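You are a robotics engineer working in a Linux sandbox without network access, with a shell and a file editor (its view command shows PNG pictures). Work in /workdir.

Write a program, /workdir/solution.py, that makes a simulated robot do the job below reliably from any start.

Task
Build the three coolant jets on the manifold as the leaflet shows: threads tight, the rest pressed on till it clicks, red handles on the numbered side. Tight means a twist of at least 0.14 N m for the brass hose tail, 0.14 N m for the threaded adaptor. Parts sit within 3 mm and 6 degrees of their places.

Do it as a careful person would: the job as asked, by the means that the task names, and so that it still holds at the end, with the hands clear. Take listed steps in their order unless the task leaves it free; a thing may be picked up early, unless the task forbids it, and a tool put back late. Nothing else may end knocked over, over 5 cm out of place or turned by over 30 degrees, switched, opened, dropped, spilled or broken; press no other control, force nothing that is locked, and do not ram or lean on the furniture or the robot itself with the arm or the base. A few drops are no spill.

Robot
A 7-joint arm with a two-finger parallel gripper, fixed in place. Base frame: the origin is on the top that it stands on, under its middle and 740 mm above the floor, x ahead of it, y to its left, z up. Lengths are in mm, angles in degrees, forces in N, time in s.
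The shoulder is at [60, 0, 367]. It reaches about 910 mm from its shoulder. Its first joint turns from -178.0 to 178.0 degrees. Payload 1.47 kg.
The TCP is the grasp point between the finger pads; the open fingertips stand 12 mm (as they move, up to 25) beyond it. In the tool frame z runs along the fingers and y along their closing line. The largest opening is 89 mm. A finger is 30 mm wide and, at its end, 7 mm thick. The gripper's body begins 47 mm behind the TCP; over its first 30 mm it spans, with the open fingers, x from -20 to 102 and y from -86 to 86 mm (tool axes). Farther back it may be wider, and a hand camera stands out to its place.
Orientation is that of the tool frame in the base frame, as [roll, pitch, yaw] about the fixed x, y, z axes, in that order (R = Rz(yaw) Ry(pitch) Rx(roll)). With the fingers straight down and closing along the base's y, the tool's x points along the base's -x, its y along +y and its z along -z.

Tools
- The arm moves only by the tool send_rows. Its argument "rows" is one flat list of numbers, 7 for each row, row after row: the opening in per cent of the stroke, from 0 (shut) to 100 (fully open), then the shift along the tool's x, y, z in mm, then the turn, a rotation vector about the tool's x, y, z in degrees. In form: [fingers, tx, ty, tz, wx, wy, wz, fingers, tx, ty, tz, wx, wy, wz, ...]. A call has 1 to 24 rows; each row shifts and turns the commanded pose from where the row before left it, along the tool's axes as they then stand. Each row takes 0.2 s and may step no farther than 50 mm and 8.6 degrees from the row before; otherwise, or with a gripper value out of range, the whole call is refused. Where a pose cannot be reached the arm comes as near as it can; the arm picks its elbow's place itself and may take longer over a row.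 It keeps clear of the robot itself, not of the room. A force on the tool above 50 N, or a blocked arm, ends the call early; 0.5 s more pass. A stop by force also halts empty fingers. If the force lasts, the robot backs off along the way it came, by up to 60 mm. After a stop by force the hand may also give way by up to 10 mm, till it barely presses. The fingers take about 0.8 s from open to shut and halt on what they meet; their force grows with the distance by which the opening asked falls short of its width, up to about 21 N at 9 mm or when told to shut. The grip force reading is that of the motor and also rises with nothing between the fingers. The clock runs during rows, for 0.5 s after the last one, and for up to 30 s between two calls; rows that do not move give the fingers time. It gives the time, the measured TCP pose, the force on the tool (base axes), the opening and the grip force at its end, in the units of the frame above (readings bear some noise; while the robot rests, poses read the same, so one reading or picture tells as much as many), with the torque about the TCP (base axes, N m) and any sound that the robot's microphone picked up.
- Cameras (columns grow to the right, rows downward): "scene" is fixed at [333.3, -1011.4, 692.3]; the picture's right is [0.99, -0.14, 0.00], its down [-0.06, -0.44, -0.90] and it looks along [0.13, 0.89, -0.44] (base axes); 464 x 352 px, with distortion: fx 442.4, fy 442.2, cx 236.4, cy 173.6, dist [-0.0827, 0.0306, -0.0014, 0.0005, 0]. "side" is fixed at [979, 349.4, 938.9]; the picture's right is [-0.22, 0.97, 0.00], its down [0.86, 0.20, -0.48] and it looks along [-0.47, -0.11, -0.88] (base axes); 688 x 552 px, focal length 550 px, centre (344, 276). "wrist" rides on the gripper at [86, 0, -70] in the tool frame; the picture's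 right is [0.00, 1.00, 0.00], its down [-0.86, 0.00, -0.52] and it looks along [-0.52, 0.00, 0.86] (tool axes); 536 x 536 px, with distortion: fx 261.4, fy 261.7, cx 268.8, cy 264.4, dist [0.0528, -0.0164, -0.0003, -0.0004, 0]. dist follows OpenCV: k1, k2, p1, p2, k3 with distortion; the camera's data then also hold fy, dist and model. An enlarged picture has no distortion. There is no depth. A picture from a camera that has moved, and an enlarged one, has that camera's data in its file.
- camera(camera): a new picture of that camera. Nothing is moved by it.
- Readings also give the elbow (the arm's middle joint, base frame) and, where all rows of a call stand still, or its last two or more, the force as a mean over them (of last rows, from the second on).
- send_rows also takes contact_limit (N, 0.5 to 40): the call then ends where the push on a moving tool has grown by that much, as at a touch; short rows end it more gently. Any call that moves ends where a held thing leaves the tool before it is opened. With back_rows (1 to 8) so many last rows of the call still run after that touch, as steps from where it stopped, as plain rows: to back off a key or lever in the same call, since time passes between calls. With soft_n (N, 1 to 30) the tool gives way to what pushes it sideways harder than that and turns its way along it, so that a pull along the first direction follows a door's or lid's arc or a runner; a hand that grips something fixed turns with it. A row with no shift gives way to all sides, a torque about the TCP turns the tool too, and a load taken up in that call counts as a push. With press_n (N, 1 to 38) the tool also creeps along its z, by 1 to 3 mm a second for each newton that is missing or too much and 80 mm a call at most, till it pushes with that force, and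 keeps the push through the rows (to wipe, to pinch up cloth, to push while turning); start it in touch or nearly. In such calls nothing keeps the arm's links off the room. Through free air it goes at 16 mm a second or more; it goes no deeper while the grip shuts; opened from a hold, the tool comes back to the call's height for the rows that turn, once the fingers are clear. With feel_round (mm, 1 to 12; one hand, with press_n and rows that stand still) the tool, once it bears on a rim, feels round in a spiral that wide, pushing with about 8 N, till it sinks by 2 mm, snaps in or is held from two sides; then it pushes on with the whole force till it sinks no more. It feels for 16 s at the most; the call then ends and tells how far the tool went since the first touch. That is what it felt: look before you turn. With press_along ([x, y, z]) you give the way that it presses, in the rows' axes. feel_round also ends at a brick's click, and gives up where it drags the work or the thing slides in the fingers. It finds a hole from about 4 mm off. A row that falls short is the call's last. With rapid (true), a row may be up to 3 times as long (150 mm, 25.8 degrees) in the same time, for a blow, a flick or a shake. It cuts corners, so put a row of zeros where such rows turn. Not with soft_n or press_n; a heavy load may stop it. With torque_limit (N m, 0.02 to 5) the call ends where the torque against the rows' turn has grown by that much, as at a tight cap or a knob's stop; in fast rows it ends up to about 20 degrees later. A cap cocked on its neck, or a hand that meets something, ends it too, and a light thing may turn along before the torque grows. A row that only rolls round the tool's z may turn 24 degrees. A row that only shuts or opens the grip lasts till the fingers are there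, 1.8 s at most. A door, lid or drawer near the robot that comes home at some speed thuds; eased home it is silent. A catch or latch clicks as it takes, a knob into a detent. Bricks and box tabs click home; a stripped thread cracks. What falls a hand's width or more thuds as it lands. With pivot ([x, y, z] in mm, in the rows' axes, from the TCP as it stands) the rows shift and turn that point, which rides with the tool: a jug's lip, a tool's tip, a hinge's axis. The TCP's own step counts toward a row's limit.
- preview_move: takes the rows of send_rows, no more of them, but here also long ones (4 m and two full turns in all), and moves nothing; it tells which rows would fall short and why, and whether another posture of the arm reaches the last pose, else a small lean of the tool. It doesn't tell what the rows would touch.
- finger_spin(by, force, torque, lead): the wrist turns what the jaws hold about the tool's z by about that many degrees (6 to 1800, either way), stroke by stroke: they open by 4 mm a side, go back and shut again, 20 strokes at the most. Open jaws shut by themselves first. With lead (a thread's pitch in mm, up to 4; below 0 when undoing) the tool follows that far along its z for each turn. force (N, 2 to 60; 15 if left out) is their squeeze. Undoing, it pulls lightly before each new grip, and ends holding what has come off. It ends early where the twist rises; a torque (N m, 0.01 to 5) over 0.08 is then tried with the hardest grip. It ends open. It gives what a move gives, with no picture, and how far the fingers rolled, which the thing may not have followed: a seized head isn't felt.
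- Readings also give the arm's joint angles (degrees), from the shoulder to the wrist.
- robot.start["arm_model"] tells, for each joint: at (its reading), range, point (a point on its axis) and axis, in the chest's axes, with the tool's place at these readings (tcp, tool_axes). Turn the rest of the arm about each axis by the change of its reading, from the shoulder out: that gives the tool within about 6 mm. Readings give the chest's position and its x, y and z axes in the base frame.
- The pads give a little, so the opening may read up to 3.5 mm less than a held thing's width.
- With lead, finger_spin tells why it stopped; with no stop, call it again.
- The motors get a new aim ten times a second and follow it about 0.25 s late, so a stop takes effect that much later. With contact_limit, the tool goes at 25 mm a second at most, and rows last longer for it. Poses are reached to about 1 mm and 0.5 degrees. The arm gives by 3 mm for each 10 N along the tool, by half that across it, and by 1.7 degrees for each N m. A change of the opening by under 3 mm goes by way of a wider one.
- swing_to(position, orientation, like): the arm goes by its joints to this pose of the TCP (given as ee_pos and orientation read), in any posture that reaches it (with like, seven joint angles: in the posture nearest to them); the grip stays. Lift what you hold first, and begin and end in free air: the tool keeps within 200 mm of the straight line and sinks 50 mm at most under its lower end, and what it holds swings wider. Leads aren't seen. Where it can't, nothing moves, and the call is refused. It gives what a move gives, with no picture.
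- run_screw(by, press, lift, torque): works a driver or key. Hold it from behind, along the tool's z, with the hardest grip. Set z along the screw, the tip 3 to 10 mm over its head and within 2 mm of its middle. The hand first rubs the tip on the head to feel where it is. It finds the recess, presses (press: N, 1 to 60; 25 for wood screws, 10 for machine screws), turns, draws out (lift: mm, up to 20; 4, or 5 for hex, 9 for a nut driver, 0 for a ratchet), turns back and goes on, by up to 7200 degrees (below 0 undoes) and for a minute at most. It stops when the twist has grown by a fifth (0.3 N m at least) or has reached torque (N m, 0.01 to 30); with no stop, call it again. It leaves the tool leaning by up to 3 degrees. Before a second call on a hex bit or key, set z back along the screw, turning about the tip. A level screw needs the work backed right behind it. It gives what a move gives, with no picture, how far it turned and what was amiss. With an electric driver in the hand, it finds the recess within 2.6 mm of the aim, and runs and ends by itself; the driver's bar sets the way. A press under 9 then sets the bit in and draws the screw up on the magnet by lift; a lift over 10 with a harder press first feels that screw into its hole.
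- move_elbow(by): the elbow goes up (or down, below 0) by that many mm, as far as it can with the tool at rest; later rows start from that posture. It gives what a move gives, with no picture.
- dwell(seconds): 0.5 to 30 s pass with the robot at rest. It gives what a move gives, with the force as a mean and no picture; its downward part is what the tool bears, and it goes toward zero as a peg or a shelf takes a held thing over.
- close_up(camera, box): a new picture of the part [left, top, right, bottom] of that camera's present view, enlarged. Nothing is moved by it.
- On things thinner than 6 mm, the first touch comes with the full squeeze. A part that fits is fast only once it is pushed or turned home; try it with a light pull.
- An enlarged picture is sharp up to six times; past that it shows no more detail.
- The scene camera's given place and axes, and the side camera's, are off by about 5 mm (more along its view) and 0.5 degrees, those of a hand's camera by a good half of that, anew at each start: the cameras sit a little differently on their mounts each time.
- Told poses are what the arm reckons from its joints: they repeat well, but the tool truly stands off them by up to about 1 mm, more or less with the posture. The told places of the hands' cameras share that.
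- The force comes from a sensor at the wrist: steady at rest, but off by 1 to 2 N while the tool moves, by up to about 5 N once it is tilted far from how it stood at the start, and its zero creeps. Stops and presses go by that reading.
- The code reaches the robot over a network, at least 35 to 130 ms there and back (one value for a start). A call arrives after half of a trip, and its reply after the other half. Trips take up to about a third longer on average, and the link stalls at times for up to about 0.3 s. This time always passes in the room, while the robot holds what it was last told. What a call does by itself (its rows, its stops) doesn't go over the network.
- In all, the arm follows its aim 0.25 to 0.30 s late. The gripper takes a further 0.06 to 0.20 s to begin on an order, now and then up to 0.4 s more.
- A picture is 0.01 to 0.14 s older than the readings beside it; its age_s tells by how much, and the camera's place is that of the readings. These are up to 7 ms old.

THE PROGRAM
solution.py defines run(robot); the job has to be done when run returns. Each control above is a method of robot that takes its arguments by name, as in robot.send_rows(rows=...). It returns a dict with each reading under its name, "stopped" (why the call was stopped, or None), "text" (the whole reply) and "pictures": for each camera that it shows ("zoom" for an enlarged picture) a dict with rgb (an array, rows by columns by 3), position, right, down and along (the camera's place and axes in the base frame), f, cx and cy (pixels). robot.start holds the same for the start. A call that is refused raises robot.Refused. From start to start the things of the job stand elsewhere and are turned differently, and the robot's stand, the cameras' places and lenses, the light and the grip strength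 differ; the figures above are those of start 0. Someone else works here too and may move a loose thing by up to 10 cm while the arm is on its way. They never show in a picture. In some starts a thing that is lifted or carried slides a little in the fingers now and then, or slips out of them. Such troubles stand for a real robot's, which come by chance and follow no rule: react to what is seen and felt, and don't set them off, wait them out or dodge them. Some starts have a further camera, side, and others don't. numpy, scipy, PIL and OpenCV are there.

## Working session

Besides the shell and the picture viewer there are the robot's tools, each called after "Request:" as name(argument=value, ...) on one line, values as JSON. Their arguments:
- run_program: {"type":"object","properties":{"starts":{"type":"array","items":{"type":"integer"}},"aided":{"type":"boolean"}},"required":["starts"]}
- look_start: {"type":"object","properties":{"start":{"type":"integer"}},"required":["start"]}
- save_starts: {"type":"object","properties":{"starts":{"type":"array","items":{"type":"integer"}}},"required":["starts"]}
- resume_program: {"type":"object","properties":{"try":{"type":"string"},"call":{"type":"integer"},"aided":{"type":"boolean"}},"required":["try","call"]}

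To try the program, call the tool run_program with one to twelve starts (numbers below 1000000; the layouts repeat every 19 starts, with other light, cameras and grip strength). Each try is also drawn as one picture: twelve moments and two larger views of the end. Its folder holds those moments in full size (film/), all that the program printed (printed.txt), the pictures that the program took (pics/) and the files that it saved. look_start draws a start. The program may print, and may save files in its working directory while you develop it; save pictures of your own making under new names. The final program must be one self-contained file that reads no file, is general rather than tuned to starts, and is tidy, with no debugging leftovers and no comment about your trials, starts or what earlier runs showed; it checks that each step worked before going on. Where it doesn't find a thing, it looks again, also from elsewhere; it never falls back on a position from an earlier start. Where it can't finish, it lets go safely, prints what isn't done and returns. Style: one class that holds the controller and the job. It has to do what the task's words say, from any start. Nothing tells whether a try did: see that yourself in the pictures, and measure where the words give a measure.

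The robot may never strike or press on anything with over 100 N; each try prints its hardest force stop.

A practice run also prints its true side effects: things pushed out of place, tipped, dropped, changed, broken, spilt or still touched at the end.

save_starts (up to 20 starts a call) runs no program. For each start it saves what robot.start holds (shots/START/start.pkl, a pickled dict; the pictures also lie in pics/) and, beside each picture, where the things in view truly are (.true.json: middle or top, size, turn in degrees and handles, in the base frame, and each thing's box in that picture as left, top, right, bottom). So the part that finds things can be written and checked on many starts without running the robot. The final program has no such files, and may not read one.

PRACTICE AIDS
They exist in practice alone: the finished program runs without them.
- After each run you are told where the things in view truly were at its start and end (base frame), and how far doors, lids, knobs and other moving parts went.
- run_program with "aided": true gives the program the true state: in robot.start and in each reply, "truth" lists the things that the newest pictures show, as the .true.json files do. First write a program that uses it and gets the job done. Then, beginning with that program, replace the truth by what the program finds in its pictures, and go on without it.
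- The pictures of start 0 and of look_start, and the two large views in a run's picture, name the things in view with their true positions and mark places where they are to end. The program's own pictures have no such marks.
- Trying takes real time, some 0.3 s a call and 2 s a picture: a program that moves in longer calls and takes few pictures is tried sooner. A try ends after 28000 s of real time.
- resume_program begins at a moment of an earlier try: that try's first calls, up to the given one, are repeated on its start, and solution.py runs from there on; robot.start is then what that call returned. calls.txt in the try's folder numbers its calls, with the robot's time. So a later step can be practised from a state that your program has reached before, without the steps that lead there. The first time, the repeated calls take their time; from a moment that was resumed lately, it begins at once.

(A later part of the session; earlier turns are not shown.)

```bash
cd /workdir; cat dev/src/70_job.py dev/src/99_run.py
```

```text
    # Picking up and putting down

    @staticmethod
    def in_world(held, view):
        return Record(form=held.form, foot=view.tcp + view.tool @ held.foot, axes=view.tool @ held.axes)

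    def grasps(self, part):
        """Ways to take a part that keep the hand clear of all else, the best first."""
        solids, screens = self.obstacles(without=[part]), self.screens
        handle = solids_of(part)[1:] if part.form is VALVE and standing(part) else []
        out_of_reach = set()
        for grip in self.grips[part.form.name]:
            if standing(part) and abs(grip.tilt) > 54:
                continue
            gap = grip.width + 17 + 4 * threaded(part.form) + 10 * (part.form is VALVE and not standing(part))
            shut, spread = self.hand_points(grip.width), self.hand_points(gap)
            poses = np.array([pose for pose in grip_poses(part, grip) if lowest(shut, pose) > 1.3
                              and tuple(pose[3:].round()) not in out_of_reach]).reshape(-1, 5)
            if not len(poses):
                continue
            poses = poses[(distances(carried(spread, poses), solids).min(1) > 2.5)
                          & (distances(carried(shut, poses), handle).min(1, initial=9) > 2)]
            options = []
            for pose in poses:
                axes = tool_axes(pose)
                load = Record(form=part.form, foot=(part.foot - pose[:3]) @ axes, axes=axes.T @ part.axes)
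                if not grip.lays and lowest(shut, placing_pose(load, np.zeros(3), 0)) < 1.3:
                    continue
                points = self.hand_points(gap, load)
                for slanted in (False, True)[:1 + (abs(pose[4]) > 5)]:
                    hover = hover_over(pose, points, slanted)
                    room = distances(carried(spread, np.linspace(hover, pose, 7)), solids).min()
                    if room > 2.5 and distances(carried(points_of(load), np.linspace(hover, pose, 4)[:3]), solids).min() > 2:
                        cost = (abs(wrap(self.bearing(pose) + 180 - pose[3])) / 60 - min(room, 9) / 2
                                + abs(wrap(pose[3] - self.pose[3])) / 90
                                + 5 * blocked(self.eye_at(hover), middle_of(part)[None], screens)[0]
                                + 12 * len(handle) * abs(load.axes[1, 1]))
                        options.append(Record(grip=grip, gap=gap, pose=pose, hover=hover, cost=cost))
                        break
            for option in sorted(options, key=lambda option: option.cost):
                if self.plain_joints(option.pose) is None or self.plain_joints(option.hover) is None:
                    out_of_reach.add(tuple(option.pose[3:].round()))
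                else:
                    yield option

    def approach(self, part):
        """Brings the open hand over a part, and gives the grasp that is to follow."""
        for grasp in islice(self.grasps(part), 40):
            if abs(self.state["finger_gap"] - grasp.gap) > 3:
                self.set_gap(grasp.gap)
            if self.go(grasp.hover, grasp.pose):
                return grasp
        raise Setback(f"no way was found to take a {part.form.name}")

    def pick(self, part):
        """Takes a loose part, after a last look at it from close by."""
        self.untwist()
        grasp = self.approach(part)
        for _ in range(3):
            view = self.snap(middle_of(part), 60)
            self.notice(view)
            alike = [other for other in self.loose if other.form is part.form]
            found = min(alike, key=lambda other: length(other.foot - part.foot), default=None)
            if found is None or length(found.foot - part.foot) > 40:
                raise Setback(f"a {part.form.name} is no longer where it was", part.foot)
            part, grasp = found, self.approach(found)
            if length(self.tcp - view.tcp) < 25 and (self.axes.T @ view.tool).trace() > 2.7:
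                break
        self.reach(grasp.pose, step=10, contact_limit=6)
        self.set_gap(0)
        if not self.holding or self.state["finger_gap"] > grasp.grip.width + 11:
            raise Setback(f"the fingers did not close on the {part.form.name}", part.foot)
        self.loose = [other for other in self.loose if other is not part]
        self.held = Record(form=part.form, foot=(part.foot - self.tcp) @ self.axes, axes=self.axes.T @ part.axes,
                           width=self.state["finger_gap"], tilt=grasp.pose[4], direct=grasp.grip.direct and standing(part))
        self.held.foot[1] -= middle_of(self.held)[1]
        self.reach(grasp.hover, step=20)

    def check_held(self, view):
        """Measures how the held part sits in the fingers."""
        held, tool = self.held, view.tool
        told = self.in_world(held, view)
        middle, ray = middle_of(told), unit(middle_of(told) - view.eye)
        scale = scale_at(view, middle)
        turns = [tool[:, 1]] + [told.axes[:, 2]] * (held.form is VALVE)
        best = refine(view, held.form, told.foot, told.axes, tool.T, turns)
        if best.score < 0.6 or length(best.foot - told.foot) > 2:
            guesses = []
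            for tilt in (0, 10, -10, 20, -20, 35, -35, 50, -50, 70, -70, 90, -90):
                for depth in (0, 5, 10, -5):
                    axes = rotvec(tool[:, 1] * tilt) @ told.axes
                    foot = middle + ray * depth - axes[:, 2] * held.form.height / 2
                    shift, score = match(view, contour(view, held.form, foot, axes), 0.5 * scale, 12 * scale)
                    guesses.append((score, foot + view.axes[:, :2] @ shift / scale, axes))
            for _, foot, axes in sorted(guesses, key=lambda guess: -guess[0])[:3]:
                fit = refine(view, held.form, foot, axes, tool.T, turns)
                best = fit if fit.score > best.score + 0.03 else best
        if best.score > 0.35:
            held.foot, held.axes = (best.foot - view.tcp) @ tool, tool.T @ best.axes
        return best.score

    def let_go(self):
        """Opens the fingers, and gives the part as they left it."""
        part = self.in_world(self.held, Record(tcp=self.tcp, tool=self.axes))
        gap, self.held = self.held.width + 16, None
        self.set_gap(gap)
        return part

    def free_places(self):
        """Places on the bench, between the things that stood on it, where a part is easy to take; the best first."""
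        cells = np.stack(np.meshgrid(np.arange(-400, 401, 15), np.arange(-160, 201, 15), 0), -1).reshape(-1, 3)
        cells = cells @ self.manifold.axes.T + self.manifold.foot
        cells = cells[(cells[:, :2] @ self.bench[:, :2].T + self.bench[:, 2]).max(1) < -10]
        cells = cells[(self.radius(cells) > 290) & (self.radius(cells) < 640)]
        room = distances(cells[:, None] + UP * np.array([[3], [30], [70]]), self.obstacles(), 70).min(1)
        room = np.minimum(room, np.min([length((cells - port.place)[:, :2]) for port in self.ports], 0) - 55)
        cost = length((cells - self.tcp)[:, :2]) / 15 - room
        return cells[room > 32][np.argsort(cost[room > 32])]

    def left_at(self, pose):
        """How the held part comes to rest on the bench when it is let go at a pose."""
        part = self.in_world(self.held, Record(tcp=pose[:3], tool=tool_axes(pose)))
        if part.axes[2, 2] > 0.7:
            part.foot, part.axes = part.foot * [1, 1, 0], turn(2, heading(part.axes[:, 0]))
        return part

    def handy(self, part, strictly):
        """Whether a part can be taken; strictly: for mounting if it stands, for standing it up if it lies."""
        grasp = next(self.grasps(part), None)
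        if grasp is None or abs(wrap(self.bearing(part.foot) + 180 - grasp.pose[3])) > 140:
            return False
        return not strictly or (grasp.grip.direct if standing(part) else not grasp.grip.lays)

    def carry_to_free_place(self):
        """Brings the held part over a place from which it can be taken in a better grip; gives the place and the yaw."""
        places = self.free_places()
        for strictly, tried in ((True, places[:150:3]), (False, places[1::3])):
            for place in tried:
                for yaw in self.bearing(place) + 180 + np.array([0, 30, -30, 60, -60, 90, -90, 130, -130]):
                    pose, hover, room = self.landing(place, yaw)
                    if (room > 8 and self.plain_joints(pose) is not None and self.handy(self.left_at(pose), strictly)
                            and self.go(hover, pose)):
                        return place, yaw
        raise Setback(f"no free place was found for a {self.held.form.name}")

    def put_down(self):
        """Sets the held part down on the bench."""
        place, yaw = self.carry_to_free_place()
        view = self.snap(place + UP * 45, 75, fingers=False)
        self.check_held(view)
        self.notice(view)
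        pose, hover, room = self.landing(place, yaw)
        if room < 4:
            raise Setback("the place chosen for a part is not free")
        self.reach(hover, raised(pose, 5), step=15)
        self.move(raised(pose, -0.5), step=1.0, contact_limit=3)
        self.loose.append(self.left_at(self.pose))
        self.let_go()
        self.reach(hover, step=15)

    def landing(self, foot, yaw, without=()):
        """The pose that sets the held part on a place, the pose over it, and the open hand's room between."""
        pose, shut = placing_pose(self.held, foot, yaw), self.hand_points(self.held.width, self.held)
        pose[2] += max(0.0, 1.2 - lowest(self.hand_points(self.held.width), pose))
        hover = hover_over(pose, shut)
        clouds = carried(self.hand_points(self.held.width + 16), np.linspace(hover, pose, 6))
        return pose, hover, distances(clouds, self.obstacles(without)).min()

    # Building

    @staticmethod
    def seat(port, below):
        """Where the foot of a part ends up that goes on top of so many others."""
        if not below:
            return port.place - UP * THREAD_DEPTH
        under = port.parts[below - 1]
        return under.foot + under.axes[:, 2] * (under.form.height - SNAP_DEPTH)

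    def in_the_way(self, port, form):
        """A loose part that the fingers could touch while they work at a port."""
        tips = self.seat(port, len(port.parts)) + UP * (form.grip + FINGERTIP)
        clouds = carried(self.hand_points(41), np.array([[*tips, yaw, 0] for yaw in range(0, 360, 20)]))
        return next((part for part in self.loose if distances(clouds, solids_of(part)).min() < 2.5), None)

    def fetch(self, port, form):
        """Ends with a part of this shape in a grip fit for mounting it."""
        for _ in range(8):
            if self.held and not (self.held.form is form and self.held.direct):
                self.put_down()
            if self.held:
                return
            part = self.in_the_way(port, form)
            if part and part.form is not form:
                self.pick(part)
                continue
            if not any(other.form is form for other in self.loose):
                self.search(port.place)
            alike = [other for other in self.loose if other.form is form]
            if not alike:
                break
            self.pick(part or min(alike, key=lambda other: length((other.foot - port.place)[:2])))
        raise Setback(f"no {form.name} could be fetched")

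    def mounting_yaws(self):
        along = heading(self.manifold.axes[:, 0])
        if self.held.form is VALVE:
            return [along - heading(tool_axes(placing_pose(self.held, np.zeros(3), 0)) @ self.held.axes[:, 0])]
        if threaded(self.held.form):
            return self.spinning_yaw(self.manifold.foot) + np.array([0, -30, 30, -60, 60, -90, -120, -150])
        return along + np.array([90, -90, 60, 120, -60, -120, 0, 180])

    def spinning_yaw(self, place):
        """The yaw from which the wrist's strokes swing evenly about the middle of its range."""
        return self.bearing(place) + 180 + SPIN_STROKE / 2

    def mount_on(self, port):
        """Sets the held part into its port or presses it onto its jet, and lets go of it."""
        form, seat = self.held.form, self.seat(port, len(port.parts))
        depth = THREAD_DEPTH if threaded(form) else SNAP_DEPTH
        for yaw in self.mounting_yaws():
            pose, _, room = self.landing(seat, yaw, port.parts)
            if room > 1 and self.go(raised(pose, depth + 26), pose):
                break
        else:
            self.held.direct = False
            raise Setback(f"the {form.name} can't be brought to its place in this grip")
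        view = self.snap(seat + UP * (depth + 14 + form.height / 2), 50, fingers=False)
        self.check_held(view)
        under = port.parts[-1] if port.parts else Record(form=PORT, foot=port.place, axes=np.eye(3))
        fit = refine(view, under.form, under.foot, under.axes, np.eye(3)[:2], [])
        if fit.score > 0.45 and length(fit.foot - under.foot) < 4:
            seat = seat + fit.foot - under.foot
        pose = placing_pose(self.held, seat, self.mounting_yaws()[0] if form is VALVE else yaw)
        if abs(pose[4]) > 15:
            self.held.direct = False
            raise Setback(f"the {form.name} has turned in the fingers")
        self.reach(raised(pose, depth + 3), step=12, within=0.8)
        if threaded(form):
            self.set_in(pose)
        else:
            self.press_on(pose)
        part = self.let_go()
        part.tight, part.turned = False, 0.0
        port.parts.append(part)
        self.reach(raised(self.pose, form.height - form.grip + 22), step=15)

    def set_in(self, seated):
        """Lowers a threaded part into its port till it rests on the thread."""
        resting = raised(seated, THREAD_DEPTH - THREAD_FREE)
        self.move(raised(resting, -1), step=1.5, contact_limit=4)
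        if self.tcp[2] > resting[2] + 2.5:
            self.send(self.still(4), press_n=8, feel_round=4)
        if self.tcp[2] > resting[2] + 2.5:
            raise Setback(f"the {self.held.form.name} did not go into its port")

    def press_on(self, seated):
        """Presses a held part down till it clicks, and takes the push off again."""
        self.heard = ""
        for further in (1, 3.5, 6):
            self.move(raised(seated, -further), step=1.5, contact_limit=25)
            if "snap" in self.heard:
                break
        self.move(np.r_[self.tcp[:2], max(self.tcp[2], seated[2]), seated[3:]], step=2)

    def check_top(self, port):
        """Looks at the part that went on last and measures its pose; tells whether it is there."""
        part, seat = port.parts[-1], self.seat(port, len(port.parts) - 1)
        view = self.snap(middle_of(part), 40)
        turns = [UP] if threaded(part.form) else np.eye(3)[:2 + bool(part.form.symmetry)]
        fits = []
        for rise in (0, 4, 8, 11):
            fit = fit_standing(view, part.form, seat + UP * rise, 3)
            for _ in range(2):
                fit = refine(view, part.form, fit.foot, fit.axes, np.eye(3), turns)
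            fits.append(fit)
        fit = max(fits, key=lambda fit: fit.score)
        if judge(view, fit) < 0.45:
            return False
        joint = fit.foot + fit.axes[:, 2] * JOINT
        ray = joint - view.eye
        part.foot = fit.foot - ray * ((joint - seat)[:2] @ ray[:2]) / (ray[:2] @ ray[:2])
        part.axes, part.score = fit.axes, fit.score
        return True

    def close_in(self, part, gap, yaw):
        """Brings the open fingers down round a part on the manifold, at about this yaw; gives the height they came from."""
        grip, height = self.grips[part.form.name][0], self.tcp[2]
        poses = grip_poses(part, grip)
        poses = poses[np.argsort(abs(wrap(poses[:, 3] - yaw)))][:3]
        if abs(wrap(poses[0, 3] - self.pose[3])) > 45:
            self.untwist()
        self.set_gap(gap)
        for pose in poses:
            pose[4] = np.degrees(np.arcsin(part.axes[:, 2] @ level(pose[3])))
            pose[:3] = part.foot - tool_axes(pose) @ grip.foot
            pose[:3] += tool_axes(pose)[:, 1] * (tool_axes(pose)[:, 1] @ (middle_of(part) - pose[:3]))
            if self.go(np.r_[pose[:2], height, pose[3:]], pose):
                self.reach(pose, step=10, contact_limit=6)
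                return height
        raise Setback(f"no way was found to the {part.form.name} on the manifold")

    def tighten(self, part):
        """Screws a part in, quickly at first; tells whether the twist at the wrist rose to what is tight."""
        height = self.close_in(part, 38, self.spinning_yaw(part.foot))
        spread, slack = self.opening, self.state["ft_torque"][2]
        self.opening = 0.0

        def turning(by, step):
            return [[0, 0, 0, THREAD_LEAD * step / 360, 0, 0, step]] * round(by / step)

        back = [[spread, 0, 0, 0, 0, 0, 0]] + [[spread, 0, 0, 0, 0, 0, -24]] * round(SPIN_STROKE / 24)
        for _ in range(12):
            step = 24 if part.turned + SPIN_STROKE < THREAD_TURN - 90 else 4
            if self.send(self.still() + turning(SPIN_STROKE, step) + back, torque_limit=0.08):
                break
            part.turned += SPIN_STROKE
        for _ in range(16):
            tight = self.state["ft_torque"][2] - slack > TIGHT
            if tight or self.send(turning(2.5, 2.5)):
                break
        self.set_gap(38)
        self.commanded = self.tcp, self.axes
        self.reach(np.r_[self.tcp[:2], height, self.pose[3], 0], step=15)
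        return tight

    def press_top(self, part, rise):
        """Presses a perched part home with the shut fingers."""
        above = self.pose
        touch = np.r_[part.foot + UP * (part.form.height + FINGERTIP), above[3], 0]
        self.set_gap(0)
        self.reach(raised(touch, 4))
        self.move(raised(touch, -rise - 10), step=1.5, contact_limit=32)
        self.reach(raised(touch, 12))
        self.set_gap(42)
        self.reach(above)

    def straighten(self, part, seat, askew):
        """Takes hold of a part on its ball, brings it upright over its seat, and turns it by so much."""
        way = (middle_of(part) - seat)[:2]
        sideways = min(heading(way) + np.array([90, -90]), key=lambda yaw: abs(wrap(self.bearing(seat) + 180 - yaw)))
        height = self.close_in(part, 42, heading(part.axes[:, 0]) + 90 if part.form is VALVE else sideways)
        self.set_gap(0)
        pose = np.array([0, 0, 0, self.pose[3] + askew, 0])
        pose[:2] = (seat - tool_axes(pose) @ self.grips[part.form.name][0].foot)[:2]
        pose[2] = self.tcp[2]
        self.move(pose, step=2, contact_limit=12)
        self.set_gap(42)
        self.reach(np.r_[self.tcp[:2], height, self.pose[3:]], step=15)

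    def secure(self, port):
        """Checks the part that went on last, and works on it till it is fast, upright and rightly turned."""
        part, seat = port.parts[-1], self.seat(port, len(port.parts) - 1)
        for _ in range(6):
            if not self.check_top(port):
                port.parts.pop()
                raise Setback(f"the {part.form.name} did not stay in its place", port.place)
            rise = part.foot[2] - seat[2]
            askew = wrap(heading(self.manifold.axes[:, 0]) - heading(part.axes[:, 0])) * (part.form is VALVE)
            bent = lean_of(part) > 3.5 or length((middle_of(part) - seat)[:2]) > 2.2
            if threaded(part.form) and not (part.tight and rise < 2):
                part.tight = self.tighten(part)
            elif rise > 3:
                self.press_top(part, rise)
            elif abs(askew) > 3 or bent and not threaded(part.form):
                self.straighten(part, seat, askew)
            else:
                part.foot, part.axes = seat, turn(2, heading(part.axes[:, 0]))
                return
        raise Setback(f"the {part.form.name} could not be made fast")

    def recover(self, place):
        """After a setback: backs away upward, and looks for what may have moved or fallen."""
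        if self.held and not self.holding:
            self.held = None
            self.call("dwell", seconds=2)
        if not self.held:
            self.set_gap(45)
        rise = TRAVEL_FLOOR - lowest(self.hand_points(self.state["finger_gap"], self.held), self.pose)
        self.move(raised(self.pose, max(rise, 30)), step=15, contact_limit=10)
        if self.held:
            self.take_posture(self.bearing(self.manifold.foot))
            return
        self.untwist()
        view = self.look(place * [1, 1, 0] + UP * (max(self.supports(place, 15)) + 15), 150, 330)
        if view:
            self.notice(view)
        else:
            self.take_posture(self.bearing(self.manifold.foot))
        self.search(place)

    def add(self, port, form):
        """Adds one part to a port or its jet; tells whether it is fast there."""
        count, trouble = len(port.parts) + 1, None
        for _ in range(10):
            try:
                if trouble:
                    self.recover(trouble[1] if len(trouble) > 1 else self.tcp)
                if len(port.parts) < count:
                    self.fetch(port, form)
                    self.mount_on(port)
                self.secure(port)
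                return True
            except Setback as setback:
                trouble = setback.args
                print(f"Trying again, as {trouble[0]}.")
        return False

    def withdraw(self):
        """Sets down whatever the fingers still hold, and takes the hand well clear of the work."""
        try:
            if self.held and self.holding:
                self.put_down()
            self.held = None
            self.set_gap(45)
            self.move(raised(self.pose, 30), step=15, contact_limit=10)
            self.go(raised(self.pose, 70))
        except Setback as setback:
            print(f"The hand is not clear, as {setback.args[0]}.")

    def build(self):
        """Does the job step by step; gives what is left undone, if anything."""
        if not self.survey():
            return "everything, as the manifold was not found"
        for form, numbers in STEPS:
            for number in numbers:
                if not self.add(self.ports[number], form):
                    return f"the {form.name} at port {number or 'IN'}, and all that follows"
        return None

    def run(self):
        undone = self.build()
        self.withdraw()
        print(f"Not done: {undone}." if undone else "The three jets are built.")

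def run(robot):
    JetBuilder(robot).run()
```

```bash
cd /workdir; cat dev/src/20_shapes.py dev/src/30_vision.py
```

```text
# Shapes: a turned profile of (z, radius), prisms of (corners, z from, z to), rings of (x, z, radius)

def ball(centre):
    return [(centre + z, np.sqrt(9.75 ** 2 - z * z)) for z in (-6.5, -4.6, -2.4, 0, 2, 3.8, 5.3)]


def socket(z):
    return [(z, 12.2), (z + 1.5, 12.75), (z + 9, 12.75), (z + 13, 11.3), (z + 17.7, 7.3)]


def oblong(half_x, half_y, y=0.0):
    return np.array([[half_x, y - half_y], [half_x, y + half_y], [-half_x, y + half_y], [-half_x, y - half_y]])


def shape(profile=(), prisms=(), rings=(), **facts):
    profile = np.array(profile, float).reshape(-1, 2)
    return Record(profile=profile, prisms=prisms, rings=rings, **facts)


def part_shape(name, colour, profile, bore, prisms=(), **facts):
    height, rim = profile[-1]
    return shape(profile, prisms, [(0, height, rim), (0, height, bore)], name=name, colour=colour,
                 height=height, **facts)


HEXAGON = level(30.0 + 60 * np.arange(6))[:, :2] * 12.5 / np.cos(np.pi / 6)
THREAD = [(0, 7.3), (1, 7.8), (10, 7.8)]
BARBS = [(21, 5.6), (25.9, 5.6), (26, 6.6), (33, 5.6), (33.1, 6.6), (40, 5.6), (40.1, 6.6), (46.6, 5.6)]

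# A part's grip is the height of the fingertips over its foot, its lean one from which it rights itself.
TAIL = part_shape("brass hose tail", "yellow", THREAD + BARBS, 4.3, [(HEXAGON, 10, 21)],
                  symmetry=60, grip=12, lean=8)
ADAPTOR = part_shape("threaded adaptor", "black", THREAD + [(21, 7.3)] + ball(31.2), 6, [(HEXAGON, 10, 21)],
                     symmetry=60, grip=12, lean=8)
VALVE = part_shape("coolant valve", "black",
                   socket(0)[:-1] + [(14, 11.4), (32.5, 11.4), (34.5, 9.8), (34.6, 7.3)] + ball(45.2), 6,
                   [(oblong(2.5, 3.6, -16.9), 14.5, 35.5)], symmetry=360, grip=16, lean=12)
GREY = part_shape("long grey hose piece", "grey", socket(0) + [(20.4, 8.5)] + socket(20.5) + ball(47.2), 6,
                  symmetry=0, grip=19, lean=12)
GREEN = part_shape("short green hose piece", "green", socket(0) + ball(26.7), 6, symmetry=0, grip=2, lean=24)
NOZZLE = part_shape("yellow nozzle", "yellow", socket(0) + [(38, 4.2)], 2.9, symmetry=0, grip=2, lean=30)
STEPS = [(TAIL, [0])] + [(form, [1, 2, 3]) for form in (ADAPTOR, VALVE, GREY, GREEN, NOZZLE)]

MANIFOLD = shape(prisms=[(oblong(159.5, 34.2), 0, PLATE_TOP), (oblong(129.5, 18.7), PLATE_TOP, BLOCK_TOP)],
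                 rings=[(PORT_PITCH * (i - 1.5), BLOCK_TOP, 9.0) for i in range(4)])
PORT = shape(rings=[(0, 0, 9.0)])
STRIP = shape(prisms=[(oblong(112.5, 20), 0, STRIP_TOP)],
              rings=[(57.5 * (i - 1.5), STRIP_TOP, 8.7) for i in range(4)])
LEAFLET = shape(prisms=[(oblong(210.5, 151, 151), -0.3, 0)], lean=60.0)


def threaded(form):
    return form.symmetry == 60


def inside(form, points):
    """Which points, in the shape's own frame, lie within it."""
    z = points[..., 2]
    hit = np.zeros(z.shape, bool)
    if len(form.profile):
        radius = np.interp(z, *form.profile.T, left=0, right=0)
        hit |= length(points[..., :2]) < radius - 0.15
    for corners, low, high in form.prisms:
        sides = unit(np.roll(corners, -1, 0) - corners)
        normals = np.c_[sides[:, 1], -sides[:, 0]]
        within = (points[..., :2] @ normals.T < (corners * normals).sum(1) - 0.15).all(-1)
        hit |= within & (z > low + 0.15) & (z < high - 0.15)
    return hit


def outline(form, eye, spacing):
    """Points and tangents of the edges that show from eye, all in the shape's own frame."""
    points, tangents = [], []

    def circle(x, z, radius):
        way = level(np.linspace(0, 360, max(16, int(2 * np.pi * radius / min(spacing, 2))), endpoint=False))
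        return way * radius + [x, 0, z], np.cross(UP, way) * 2 * np.pi * radius / len(way), way

    def line(a, b):
        count = max(1, int(round(length(b - a) / spacing)))
        points.append(a + np.outer((np.arange(count) + 0.5) / count, b - a))
        tangents.append(np.tile((b - a) / count, (count, 1)))

    for x, z, radius in form.rings:
        if eye[2] > z:
            rim, along, _ = circle(x, z, radius)
            points.append(rim)
            tangents.append(along)
    if len(form.profile):
        steps = np.diff(np.vstack([[0, 0], form.profile, [form.height, 0]]), axis=0)
        for i, (z, radius) in enumerate(form.profile):
            (dz0, dr0), (dz1, dr1) = steps[i], steps[i + 1]
            faint = np.hypot(dz0, dr0) < 1.05
            if dr0 * dz1 > dr1 * dz0 and not faint and not (dz1 == 0 and eye[2] > z):
                rim, along, way = circle(0, z, radius)
                below = ((way * dz0 - UP * dr0) * (eye - rim)).sum(1) > 0
                above = ((way * dz1 - UP * dr1) * (eye - rim)).sum(1) > 0
                keep = (below != above) | (below & above & (i == 0))
                points.append(rim[keep])
                tangents.append(along[keep])
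            if dz1 > 0.5:
                cosine = (radius - dr1 / dz1 * (z - eye[2])) / max(length(eye[:2]), 1e-6)
                for side in (1, -1) if abs(cosine) < 1 else ():
                    way = level(heading(eye) + side * np.degrees(np.arccos(cosine)))
                    line(way * radius + UP * z, way * (radius + dr1) + UP * (z + dz1))
    for corners, low, high in form.prisms:
        corners = np.c_[corners, np.zeros(len(corners))]
        following = np.roll(corners, -1, 0)
        facing = (np.cross(following - corners, UP) * (eye - corners)).sum(1) > 0
        for i, (a, b) in enumerate(zip(corners, following)):
            if facing[i] or eye[2] > high:
                line(a + UP * high, b + UP * high)
            if facing[i] or eye[2] < low:
                line(a + UP * low, b + UP * low)
            if facing[i] != facing[i - 1]:
                line(a + UP * low, a + UP * high)
    points, tangents = np.vstack(points), np.vstack(tangents)
    rays = points[:, None] + unit(eye - points)[:, None] * np.arange(0.8, 50, 1.5)[:, None]
    shown = ~inside(form, rays).any(1)
    return points[shown], tangents[shown]


# Pictures

def make_view(picture):
    axes = np.array([picture["right"], picture["down"], picture["along"]], float).T
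    return Record(rgb=np.asarray(picture["rgb"]), eye=np.array(picture["position"], float), axes=axes,
                  focal=np.array([picture["f"], picture.get("fy", picture["f"])], float),
                  centre=np.array([picture["cx"], picture["cy"]], float), dist=picture.get("dist"),
                  free=None, cache={})


def project(view, points):
    local = (points - view.eye) @ view.axes
    flat = local[..., :2] / np.maximum(local[..., 2:], 1e-3)
    if view.dist is not None:
        k1, k2, p1, p2 = view.dist[:4]
        x, y = np.moveaxis(np.clip(flat, -1.8, 1.8), -1, 0)
        r2 = x * x + y * y
        gain = 1 + k1 * r2 + k2 * r2 * r2
        flat = np.stack([x * gain + 2 * p1 * x * y + p2 * (r2 + 2 * x * x),
                         y * gain + 2 * p2 * x * y + p1 * (r2 + 2 * y * y)], -1)
    return np.clip(flat * view.focal + view.centre, -2e4, 2e4)


def on_plane(view, pixels, z):
    """Where these pixels of an undistorted view meet the level plane at height z."""
    flat = (np.asarray(pixels, float) - view.centre) / view.focal
    rays = np.concatenate([flat, np.ones_like(flat[..., :1])], -1) @ view.axes.T
    return view.eye + rays * ((z - view.eye[2]) / np.minimum(rays[..., 2:], -0.02))


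def scale_at(view, point):
    """Pixels per mm."""
    return view.focal[0] / max((point - view.eye) @ view.axes[:, 2], 1.0)


def sample(image, pixels):
    grid = pixels.astype(np.float32).reshape(len(pixels), -1, 2)
    values = cv2.remap(image, grid[..., 0], grid[..., 1], cv2.INTER_LINEAR)
    return values.reshape(pixels.shape[:-1] + image.shape[2:])


def in_sight(view, pixels):
    free = np.ones(view.rgb.shape[:2], np.float32) if view.free is None else view.free
    return sample(free, pixels) > 0.99


def tone(rgb):
    return np.log(rgb.astype(np.float32) + 12)


def greenness(rgb):
    tones = tone(rgb)
    return tones[..., 1] - 0.7 * tones[..., 0] - 0.3 * tones[..., 2]


def gradients(view, blur):
    """Colour gradients, and a field of doubled edge directions that saturates above the grain."""
    blur = float(np.clip(round(blur * 2) / 2, 0.7, 4))
    if blur not in view.cache:
        smooth = cv2.GaussianBlur(tone(view.rgb), (0, 0), blur)
        gx, gy = cv2.Sobel(smooth, -1, 1, 0), cv2.Sobel(smooth, -1, 0, 1)
        xx, yy, xy = (gx * gx).sum(2), (gy * gy).sum(2), (gx * gy).sum(2)
        floor = 8 * np.median(xx + yy) + 0.004 / blur ** 2
        field = np.dstack([xx - yy, 2 * xy]) / (xx + yy + floor)[..., None]
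        if view.free is not None:
            field *= view.free[..., None]
        view.cache[blur] = Record(gx=gx, gy=gy, floor=floor, field=field.astype(np.float32))
    return view.cache[blur]


def contour(view, form, foot, axes, spacing=1.2):
    """A shape's edges in a view: own points, pixels, normals, and weights that add up to 1."""
    points, tangents = outline(form, (view.eye - foot) @ axes, spacing)
    pixels = project(view, points @ axes.T + foot)
    along = project(view, (points + 0.1 * tangents) @ axes.T + foot) - pixels
    normals = unit(along)[:, ::-1] * [1, -1]
    return Record(points=points, pixels=pixels, normals=normals, weights=length(along) / length(along).sum(),
                  doubled=np.c_[normals[:, 0] ** 2 - normals[:, 1] ** 2, 2 * normals.prod(1)])


def match(view, edges, blur, reach):
    """The shift in pixels at which a contour lies best on the picture's edges, and its score."""
    field = gradients(view, blur).field
    step = max(1.0, blur * 0.8)
    offsets = np.arange(-int(reach / step), int(reach / step) + 1) * step
    shifts = np.stack(np.meshgrid(offsets, offsets), -1).reshape(-1, 2)
    shifts = shifts[length(shifts) <= reach + 1e-6]
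    values = sample(field, shifts[:, None] + edges.pixels)
    scores = values.reshape(len(shifts), -1) @ (edges.doubled * edges.weights[:, None]).ravel().astype(np.float32)
    return shifts[scores.argmax()], float(scores.max())


def agreement(view, edges, blur):
    """How well the unhidden part of a contour lies on edges (at most 1)."""
    weights = edges.weights * in_sight(view, edges.pixels)
    values = (sample(gradients(view, blur).field, edges.pixels) * edges.doubled).sum(1)
    return float(values @ weights / max(weights.sum(), 0.6))


def nearest_edges(view, edges, blur, reach):
    """For each contour point the picture's edge next to it, and a weight for how clear that is."""
    grads = gradients(view, blur)
    offsets = np.linspace(-reach, reach, 25)
    pixels = edges.pixels[:, None] + offsets[:, None] * edges.normals[:, None]
    across = length(sample(grads.gx, pixels) * edges.normals[:, None, :1]
                    + sample(grads.gy, pixels) * edges.normals[:, None, 1:])
    peaks = (across[:, 1:-1] >= across[:, :-2]) & (across[:, 1:-1] > across[:, 2:])
    merit = peaks * np.sqrt(across[:, 1:-1]) * np.exp(-(offsets[1:-1] / reach) ** 2 * 1.5)
    best, rows = merit.argmax(1) + 1, np.arange(len(pixels))
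    before, top, after = (across[rows, best + k] for k in (-1, 0, 1))
    fine = np.clip(0.5 * (after - before) / np.maximum(2 * top - before - after, 1e-6), -0.5, 0.5)
    found = pixels[rows, best] + (fine * (offsets[1] - offsets[0]))[:, None] * edges.normals
    clear = np.clip((sample(grads.field, found) * edges.doubled).sum(1), 0, 1)
    return found, clear * edges.weights * peaks.any(1) * in_sight(view, found)


def refine(view, form, foot, axes, shifts, turns, spacing=1.2, reaches=(2.0, 1.2, 0.7, 0.5)):
    """Draws a pose onto the picture's edges, free to shift along and turn about the given directions."""
    pivot = UP * getattr(form, "height", 0) / 2
    scale = scale_at(view, foot + axes @ pivot)
    blur = 0.2 * scale
    shifts, turns = np.reshape(shifts, (-1, 3)), np.reshape(turns, (-1, 3))
    for reach in reaches:
        edges = contour(view, form, foot, axes, spacing)
        reach = max(reach * scale, 1.5 + reach)
        found, weights = nearest_edges(view, edges, blur, reach)
        middle = foot + axes @ pivot
        arms = (edges.points - pivot) @ axes.T
        moves = [np.tile(way, (len(arms), 1)) for way in shifts] + [np.cross(way, arms) / 12 for way in turns]
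        slopes = np.stack([((project(view, middle + arms + 0.1 * move) - edges.pixels) * edges.normals).sum(1)
                           for move in moves], 1) * 10
        errors = ((found - edges.pixels) * edges.normals).sum(1)
        change = np.zeros(len(moves))
        for width in (0.6, 0.4, 0.25, 0.25):
            robust = weights / (1 + ((errors - slopes @ change) / (width * reach)) ** 2)
            normal = slopes.T @ (slopes * robust[:, None]) + np.eye(len(moves)) * 1e-4 * scale ** 2
            change = np.linalg.solve(normal, slopes.T @ (robust * errors))
        axes = rotvec(np.degrees(change[len(shifts):] @ turns / 12)) @ axes
        foot = middle + change[:len(shifts)] @ shifts - axes @ pivot
    score = agreement(view, contour(view, form, foot, axes, spacing), blur)
    return Record(form=form, foot=foot, axes=axes, score=score)


def seek(view, form, poses, reach, spacing=1.5, grain=0.5, keep=1):
    """Slides each pose over the level plane to where it matches best; gives the best few."""
    results = []
    for foot, axes in poses:
        middle = foot + axes[:, 2] * getattr(form, "height", 0) / 2
        scale = scale_at(view, middle)
        shift, score = match(view, contour(view, form, foot, axes, spacing), grain * scale, reach * scale)
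        moved = on_plane(view, project(view, middle) + shift, middle[2]) - middle
        results.append(Record(form=form, foot=foot + moved, axes=axes, score=score))
    return sorted(results, key=lambda fit: -fit.score)[:keep]


def green_bars(view, shoulder):
    """Places within reach where a view shows a green bar like the manifold's plate: (score, middle, yaw)."""
    cell = 4.0
    steps = np.arange(-210, 210) * cell
    grid = np.dstack([*np.meshgrid(steps + shoulder[0], steps + shoulder[1]), np.full((420, 420), PLATE_TOP)])
    pixels = project(view, grid)
    seen = in_sight(view, pixels) & (unit(grid - view.eye) @ view.axes[:, 2] > 0.5)
    if seen.sum() < 100:
        return []
    green = sample(greenness(view.rgb), pixels)
    green = np.clip(cv2.GaussianBlur((green - np.median(green[seen])) * seen, (0, 0), 1), 0, 0.25)
    window = np.dstack(np.meshgrid(np.arange(-50, 51), np.arange(-50, 51))) * cell
    yaws = np.arange(0, 180, 5.0)
    scores = []
    for yaw in yaws:
        along, across = np.moveaxis(window @ turn(2, yaw)[:2, :2], -1, 0)
        masks = [(abs(along - at) < 52) & (abs(across) < 32) for at in (-104, 0, 104)]
        masks.append((abs(along) < 195) & (abs(across) < 80) & ((abs(across) > 48) | (abs(along) > 170)))
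        *thirds, around = [cv2.filter2D(green, -1, (mask / mask.sum()).astype(np.float32)) for mask in masks]
        scores.append((np.min(thirds, 0) + np.mean(thirds, 0)) / 2 - around)
    best = np.max(scores, 0) * (abs(length(grid[..., :2] - shoulder[:2]) - 460) < 260)
    bars = []
    for _ in range(2):
        i, j = np.unravel_index(best.argmax(), best.shape)
        bars.append((float(best[i, j]), grid[i, j] * [1, 1, 0], yaws[np.argmax([s[i, j] for s in scores])]))
        best[length(grid - grid[i, j]) < 160] = 0
    return bars
```

```bash
cd /workdir; cat dev/src/35_parts.py dev/src/40_arm.py
```

```text
# Parts in pictures

def surface(form):
    """Points round a shape, in its own frame: one convex group for each stretch of it."""
    rims = [level(np.arange(0, 360, 22.5)) * radius + UP * z for z, radius in form.profile]
    groups = [np.vstack(pair) for pair in zip(rims, rims[1:])]
    return groups + [np.vstack([np.c_[corners, np.full(len(corners), z)] for z in ends])
                     for corners, *ends in form.prisms]


def points_of(thing):
    return np.vstack(surface(thing.form)) @ thing.axes.T + thing.foot


def middle_of(thing):
    return thing.foot + thing.axes[:, 2] * thing.form.height / 2


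def lean_of(thing):
    return np.degrees(np.arccos(np.clip(thing.axes[2, 2], -1, 1)))


def standing(thing):
    return lean_of(thing) < 18


def apart(part, others):
    return all(length(middle_of(part) - middle_of(other)) > 20 for other in others)


def covered(view, groups):
    """The pixels that convex groups of points cover."""
    mask = np.zeros(view.rgb.shape[:2], np.uint8)
    for points in groups:
        points = points[(points - view.eye) @ view.axes[:, 2] > 15]
        if len(points) > 2:
            cv2.fillConvexPoly(mask, cv2.convexHull(project(view, points).round().astype(np.int32)), 1)
    return mask


def silhouette(view, thing):
    return covered(view, [points @ thing.axes.T + thing.foot for points in surface(thing.form)])


def wholly_shown(view, thing):
    return in_sight(view, project(view, points_of(thing))).mean() > 0.85


def widened(mask, pixels):
    size = 2 * max(1, int(round(abs(pixels)))) + 1
    kernel = cv2.getStructuringElement(cv2.MORPH_ELLIPSE, (size, size))
    return (cv2.dilate if pixels > 0 else cv2.erode)(mask, kernel)


def yellowness(rgb):
    tones = tone(rgb)
    return tones[..., :2].mean(-1) - tones[..., 2]


def redness(rgb):
    tones = tone(rgb)
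    return tones[..., 0] - 1.5 * tones[..., 1] + 0.5 * tones[..., 2]


def judge(view, thing):
    """A fit's score, lessened as far as the picture lacks the thing's colour at its place."""
    scale = scale_at(view, thing.foot)
    mask = silhouette(view, thing)
    body = view.rgb[widened(mask, -scale) * view.free > 0]
    around = view.rgb[(widened(mask, 12 * scale) - widened(mask, 3 * scale)) * view.free > 0]
    if len(body) < 20 or len(around) < 20:
        return 0.0
    yellow, green = np.median(yellowness(body)), np.median(greenness(body))
    light = np.median(tone(body).mean(1)) - np.median(tone(around).mean(1))
    plain = yellow < 0.4 and abs(green) < 0.17
    share = {"yellow": yellow > 0.6, "green": green > 0.22 and yellow < 0.5,
             "grey": plain * (light + 0.68) / 0.3, "black": plain * -light / 0.2}[thing.form.colour]
    return thing.score * float(np.clip(share, 0, 1))


def busy_spots(view, scale, hidden):
    """Pixels round which edges run in all directions, as they do on a small part, the busiest first."""
    busy = 0
    for size in (scale, 1.6 * scale):
        field = gradients(view, 0.6 * size).field * (1 - hidden)[..., None]
        busy = np.maximum(busy, cv2.GaussianBlur(length(field), (0, 0), 6 * size)
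                          - length(cv2.GaussianBlur(field, (0, 0), 6 * size)))
    peaks = (busy == cv2.dilate(busy, np.ones((int(10 * scale) * 2 + 1,) * 2))) & (busy > 0.2)
    return np.argwhere(peaks)[np.argsort(-busy[peaks])][:, ::-1].astype(float)


def likely_shapes(view, pixel, scale):
    """The shapes whose colour shows round a pixel."""
    mask = cv2.circle(np.zeros(view.rgb.shape[:2], np.uint8), pixel.astype(int).tolist(), int(13 * scale), 1, -1)
    patch = view.rgb[mask > 0]
    yellow = yellowness(patch) > 0.75
    green = (greenness(patch) > 0.27) & ~yellow
    shapes = [TAIL, NOZZLE] * bool(yellow.mean() > 0.15) + [GREEN] * bool(green.mean() > 0.15)
    return shapes + [ADAPTOR, VALVE, GREY] * bool((yellow | green).mean() < 0.4)


def turn_handle(view, valve):
    """Turns a valve about its axis till its handle covers the red in the picture; tells how well it does."""
    red = np.clip((redness(view.rgb) - 0.35) * 4, 0, 1) * view.free
    *body, handle = surface(VALVE)
    hull = covered(view, [points @ valve.axes.T + valve.foot for points in body])
    reach = covered(view, [np.vstack([handle @ (valve.axes @ turn(2, by)).T for by in range(0, 360, 30)]) + valve.foot])
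    red = red * widened(reach, 2)
    options = []
    for by in range(0, 360, 8):
        axes = valve.axes @ turn(2, by)
        mask = covered(view, [handle @ axes.T + valve.foot]) * view.free
        if (view.eye - middle_of(valve)) @ axes[:, 1] > 0:
            mask = mask * (1 - hull)
        options.append(((red * mask).sum() / (np.maximum(red, mask).sum() + 10), axes))
    overlap, valve.axes = max(options, key=lambda option: option[0])
    return overlap


def fit_standing(view, form, foot, reach):
    """The best fit of a part that stands upright near a place."""
    yaws = range(0, 60, 15) if threaded(form) else [0]
    fit = seek(view, form, [(foot, turn(2, yaw)) for yaw in yaws], reach, grain=0.7)[0]
    fit = refine(view, form, fit.foot, fit.axes, np.eye(3)[:2], [UP] * threaded(form), reaches=(2, 1))
    if form is VALVE:
        turn_handle(view, fit)
    return refine(view, form, fit.foot, fit.axes, np.eye(3)[:2], [UP] * bool(form.symmetry), reaches=(1.2, 0.7, 0.5))


def fit_lying(view, form, middle, reach):
    """The best fit of a part that lies on its side near a place of the surface under it."""
    def resting(fit):
        lowest = (np.vstack(surface(form)[:len(form.profile)]) @ fit.axes[2]).min() + fit.foot[2]
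        at = middle_of(fit)
        fit.foot = fit.foot + on_plane(view, project(view, at), at[2] - lowest + middle[2]) - at
        return fit

    poses = []
    for yaw in range(0, 360, 15):
        axes = turn(2, yaw) @ turn(1, LYING_LEAN)
        poses.append((middle + UP * 11.5 - axes[:, 2] * form.height / 2, axes))
    fits = []
    for fit in seek(view, form, poses, reach, spacing=2, grain=0.9, keep=2):
        for reaches in ((2.5, 1.5), (1.2, 0.8), (0.7, 0.5)):
            turns = [UP, unit(np.cross(UP, fit.axes[:, 2]))] + [fit.axes[:, 2]] * bool(form.symmetry)
            fit = resting(refine(view, form, fit.foot, fit.axes, np.eye(3)[:2], turns, reaches=reaches))
            if form is VALVE and reaches[0] > 2:
                turn_handle(view, fit)
        fits.append(fit)
    return max(fits, key=lambda fit: fit.score)

# The arm and what is in its way

def arm_frames(model, joints):
    """Joint points, joint axes, and the tool's place and axes, from the chest, at these angles."""
    axes, shift = np.eye(3), np.zeros(3)
    points, lines = [], []
    for point, line, step in zip(model.points, model.axes, rotvec(model.axes * (joints - model.at)[:, None])):
        points.append(axes @ point + shift)
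        lines.append(axes @ line)
        shift = shift + axes @ (point - step @ point)
        axes = axes @ step
    return np.array(points), np.array(lines), axes @ model.tcp + shift, axes @ model.tool


def follow(model, joints, poses, rounds=8):
    """The joint angles and joint points along poses, by least joint motion; None if out of reach."""
    track = []
    for place, axes in zip(poses[:, :3] - model.chest, tool_axes(poses)):
        for attempt in range(rounds + 1):
            points, lines, tcp, tool = arm_frames(model, joints)
            error = np.r_[(place - tcp) / 300, Rotation.from_matrix(axes @ tool.T).as_rotvec()]
            if length(error) < 0.004:
                break
            if attempt == rounds:
                return None
            jacobian = np.vstack([np.cross(lines, tcp - points).T / 300, lines.T])
            step = jacobian.T @ np.linalg.solve(jacobian @ jacobian.T + 4e-4 * np.eye(6), error)
            joints = joints + np.degrees(step / max(1.0, abs(step).max() / 0.4))
        if (joints < model.limits[:, 0]).any() or (joints > model.limits[:, 1]).any():
            return None
        track.append((joints, points + model.chest))
    return np.array([joints for joints, _ in track]), np.array([points for _, points in track])


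def in_steps(poses, step=45.0, angle=8.0):
    """The poses after the first, with more between them so that no step is longer than given."""
    dense = []
    for start, end in zip(poses[:-1], poses[1:]):
        change = end - start
        count = int(np.ceil(max(length(change[:3]) / step, length(change[3:]) / angle, 1e-6)))
        dense.extend(start + change * (k + 1) / count for k in range(count))
    return np.array(dense)


def hand_boxes(gap):
    """Boxes (low corner, high corner) in the tool frame that enclose the hand at this opening."""
    tip = FINGERTIP - 55 + np.sqrt(55 ** 2 - (gap / 2 - 8.2) ** 2) + 0.2
    boxes = [((-22, -52, -90), (30, 52, -47)), ((-36, -52, -150), (36, 52, -90)),
             ((-58, -19, -127), (-34, 19, -88)), ((70, -15, -108), (106, 15, -60)),
             ((30, -6, -130), (80, 6, -95)), ((-40, -40, -290), (40, 40, -150))]
    for side in (1, -1):
        for half, out, low, high in ((15, 7, -13, 0), (15, 14, -42, -13), (16, 24, -55, -42), (9, 50, -85, -55)):
            inner, outer = sorted((side * gap / 2, side * (gap / 2 + out)))
            boxes.append(((-half, inner, tip + low), (half, outer, tip + high)))
    return np.array(boxes, float)


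def skin(boxes):
    """Points on the faces of boxes, the closer together the nearer a box is to the fingertips."""
    points = []
    for low, high in boxes:
        counts = np.ceil((high - low) / np.interp(high[2], [-150, -90, 0], [30, 14, 8])).astype(int) + 1
        grid = np.stack(np.meshgrid(*map(np.linspace, low, high, counts)), -1).reshape(-1, 3)
        points.append(grid[(np.isclose(grid, low) | np.isclose(grid, high)).any(1)])
    return np.vstack(points)


def solid(centre, half, axes=np.eye(3), radius=0.0, owner=None):
    """A box, widened all round its z by a radius."""
    centre, half = np.array(centre, float), np.array(half, float)
    extent = abs(axes) @ (half + [radius, radius, 0])
    return Record(centre=centre, half=half, axes=axes, radius=radius, owner=owner,
                  low=centre - extent, high=centre + extent)


def solids_of(thing):
    """Solids that enclose a thing."""
    form, solids = thing.form, []
    if len(form.profile):
        half = form.height / 2
        solids.append(solid(thing.foot + thing.axes[:, 2] * half, (0, 0, half), thing.axes,
                            form.profile[:, 1].max(), thing))
    for corners, low, high in form.prisms:
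        first, last = np.r_[corners.min(0), low], np.r_[corners.max(0), high]
        centre, half = thing.foot + thing.axes @ (first + last) / 2, (last - first) / 2
        if len(corners) == 4:
            solids.append(solid(centre, half, thing.axes, 0, thing))
        else:
            solids.append(solid(centre, half * UP, thing.axes, length(corners).max(), thing))
    return solids


def corners_of(body):
    """Points whose hull is a solid, with more between its ends."""
    rim = level(np.arange(0, 360, 22.5))
    rim = rim * body.radius + np.sign(rim.round(3)) * body.half
    return np.vstack([rim + UP * z for z in np.linspace(-1, 1, 9) * body.half[2]]) @ body.axes.T + body.centre


def distances(clouds, solids, cap=30.0):
    """The least distance from each cloud of points to each solid, up to a cap."""
    result = np.full((len(clouds), len(solids)), cap)
    low, high = clouds.min(1), clouds.max(1)
    for k, body in enumerate(solids):
        near = ((low < body.high + cap) & (high > body.low - cap)).all(1)
        if near.any():
            local = np.maximum(abs((clouds[near] - body.centre) @ body.axes) - body.half, 0)
            side = np.maximum(np.hypot(local[..., 0], local[..., 1]) - body.radius, 0)
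            result[near, k] = np.minimum(np.hypot(side, local[..., 2]).min(1), cap)
    return result


def carried(points, poses):
    """Where points of the tool frame are at each pose."""
    return points @ np.swapaxes(tool_axes(poses), 1, 2) + poses[:, None, :3]


def grips_of(form):
    """Ways to hold a part that squeeze it squarely, the best first.

    A grip gives the part's foot in the tool frame and the tool's tilt at which the part is upright.
    The direct ones are fit for mounting it; those that lay it can only move it on its side. One that
    takes a lying part by its ends gives the part's middle and the tool's own tilt instead.
    """
    along, across = np.meshgrid(np.arange(0.25, form.height, 0.5), np.arange(-12, 12.1))
    radius = np.interp(along, *form.profile.T)
    radius[threaded(form) & (along > 10) & (along < 21)] = 12.5
    half = np.sqrt(np.maximum(radius ** 2 - across ** 2, 0))
    grips = []
    for tilt in (0, 12, -12, 24, -24, 34, -34, 44, -42, 54, 60, *np.arange(0, form.lean + 1, 4) + MOST_TILT, 90, 106, 125, -90, -106):
        up, side = turn(1, -tilt) @ -UP, turn(1, -tilt)[:, 0] * (1 if tilt >= 0 else -1)
        corner = np.array([-15 if tilt >= 0 else 15, 0, FINGERTIP])
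        lays = abs(tilt) > MOST_TILT + form.lean or tilt < LEAST_TILT
        for height in np.arange(-14, 30, 4) if lays else np.union1d(np.arange(2, 42, 4 if abs(tilt) < 60 else 2), form.grip):
            for offset in np.arange(-3, 22, 6) if abs(tilt) < 60 else np.arange(-15, 7, 1.0):
                foot = corner - up * height + side * offset
                x, z = (foot[k] + up[k] * along + side[k] * across for k in (0, 2))
                beyond = np.maximum(abs(x) - 15, z - FINGERTIP)
                width = 2 * half[beyond < 1].max(initial=0)
                contact = ((beyond < -1) & (across == 0) & (2 * half > width - 0.8)).sum() / 2
                if width > 12 and contact >= 2.5:
                    direct = tilt == 0 and height == form.grip and abs(foot[0]) < 7
                    cost = (10 * (not direct) + 10 * lays + abs(tilt) / 12 + (26 - width) / 6 + 6 / min(contact, 10)
                            + abs(height - form.grip) / 30 + abs(foot[0]) / 10 * (tilt == 0))
                    grips.append(Record(tilt=tilt, foot=foot, width=width, direct=direct, lays=lays, ends=False, cost=cost))
        for offset in (0, 4, -4, -8) if abs(tilt) < 55 else ():
            middle = corner + up * 9.5 + side * (max(0.0, 15 - 0.38 * abs(tilt)) + offset)
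            grips.append(Record(tilt=tilt, middle=middle, width=form.height, direct=False, lays=True, ends=True,
                                cost=27 + abs(tilt) / 12 + abs(offset) / 4))
    return sorted(grips, key=lambda grip: grip.cost)


def grip_poses(part, grip):
    """The tool poses at which a grip takes a part as it stands or lies."""
    axis, form, tilts = part.axes[:, 2], part.form, grip.tilt
    own = heading(part.axes[:, 0])
    if grip.ends:
        yaws = heading(axis) + np.array([] if standing(part) else [90, -90])
    elif not standing(part):
        yaws, tilts = heading(axis) + np.array([180, 0]), grip.tilt + np.array([-1, 1]) * lean_of(part)
    elif threaded(form):
        yaws = own + np.arange(30, 390, 60.0)
    elif form is VALVE and grip.direct:
        yaws = own + 90 + np.array([0, 8, -8, 15, -15])
    else:
        yaws = own + np.arange(0, 360, 15.0)
    poses = np.c_[np.zeros((len(yaws), 3)), yaws, np.broadcast_to(tilts, yaws.shape)]
    place, in_tool = (middle_of(part), grip.middle) if grip.ends else (part.foot, grip.foot)
    poses[:, :3] = place - tool_axes(poses) @ in_tool
    if grip.ends:
        poses[:, 2] += max(0.0, points_of(part)[:, 2].min() + 11.5 - place[2])
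    return poses[(poses[:, 4] > LEAST_TILT - 4) & (poses[:, 4] <= MOST_TILT)]


def placing_pose(held, place, yaw):
    """The tool pose that stands a held part on a place, or lays it there if the tool can't tilt so far."""
    upright = np.degrees(np.arctan2(held.axes[0, 2], -held.axes[2, 2]))
    tilt, anchor = np.clip(upright, LEAST_TILT, MOST_TILT), held.foot
    if abs(held.axes[1, 2]) > 0.7:
        tilt, anchor = held.tilt, middle_of(held)
    elif abs(upright - tilt) > held.form.lean + 5:
        tilt, anchor = upright - np.sign(upright) * LYING_LEAN, middle_of(held)
    pose = np.array([0, 0, 0, yaw, tilt])
    pose[:3] = np.r_[(place - tool_axes(pose) @ anchor)[:2], place[2] - lowest(points_of(held), pose)]
    return pose


def lowest(points, pose):
    return (points @ tool_axes(pose)[2]).min() + pose[2]


def hover_over(pose, points, slanted=False):
    """The pose from which to come in on a pose, straight down or along the fingers."""
    way = -tool_axes(pose)[:, 2] if slanted else UP
    return np.r_[pose[:3] + way / way[2] * max(TRAVEL_FLOOR - lowest(points, pose), 25), pose[3:]]


def blocked(eye, targets, solids):
    """Which targets a solid hides from an eye."""
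    steps = np.r_[np.arange(12, 130, 9), np.arange(135, 420, 24)][:, None]
    steps = np.minimum(steps, length(eye - targets)[:, None, None])
    return distances(targets[:, None] + unit(eye - targets)[:, None] * steps, solids, 1.0).min(1) < 1


STAND = [solid((-5, 45, 80), (136, 176, 21)), solid((0, 0, 30), (0, 0, 30), radius=112),
         solid((60, 0, 108), (0, 0, 8), radius=66), solid((60, 0, 265), (0, 0, 165), radius=56),
         solid((-95, 170, 600), (0, 0, 500), radius=45)]
```

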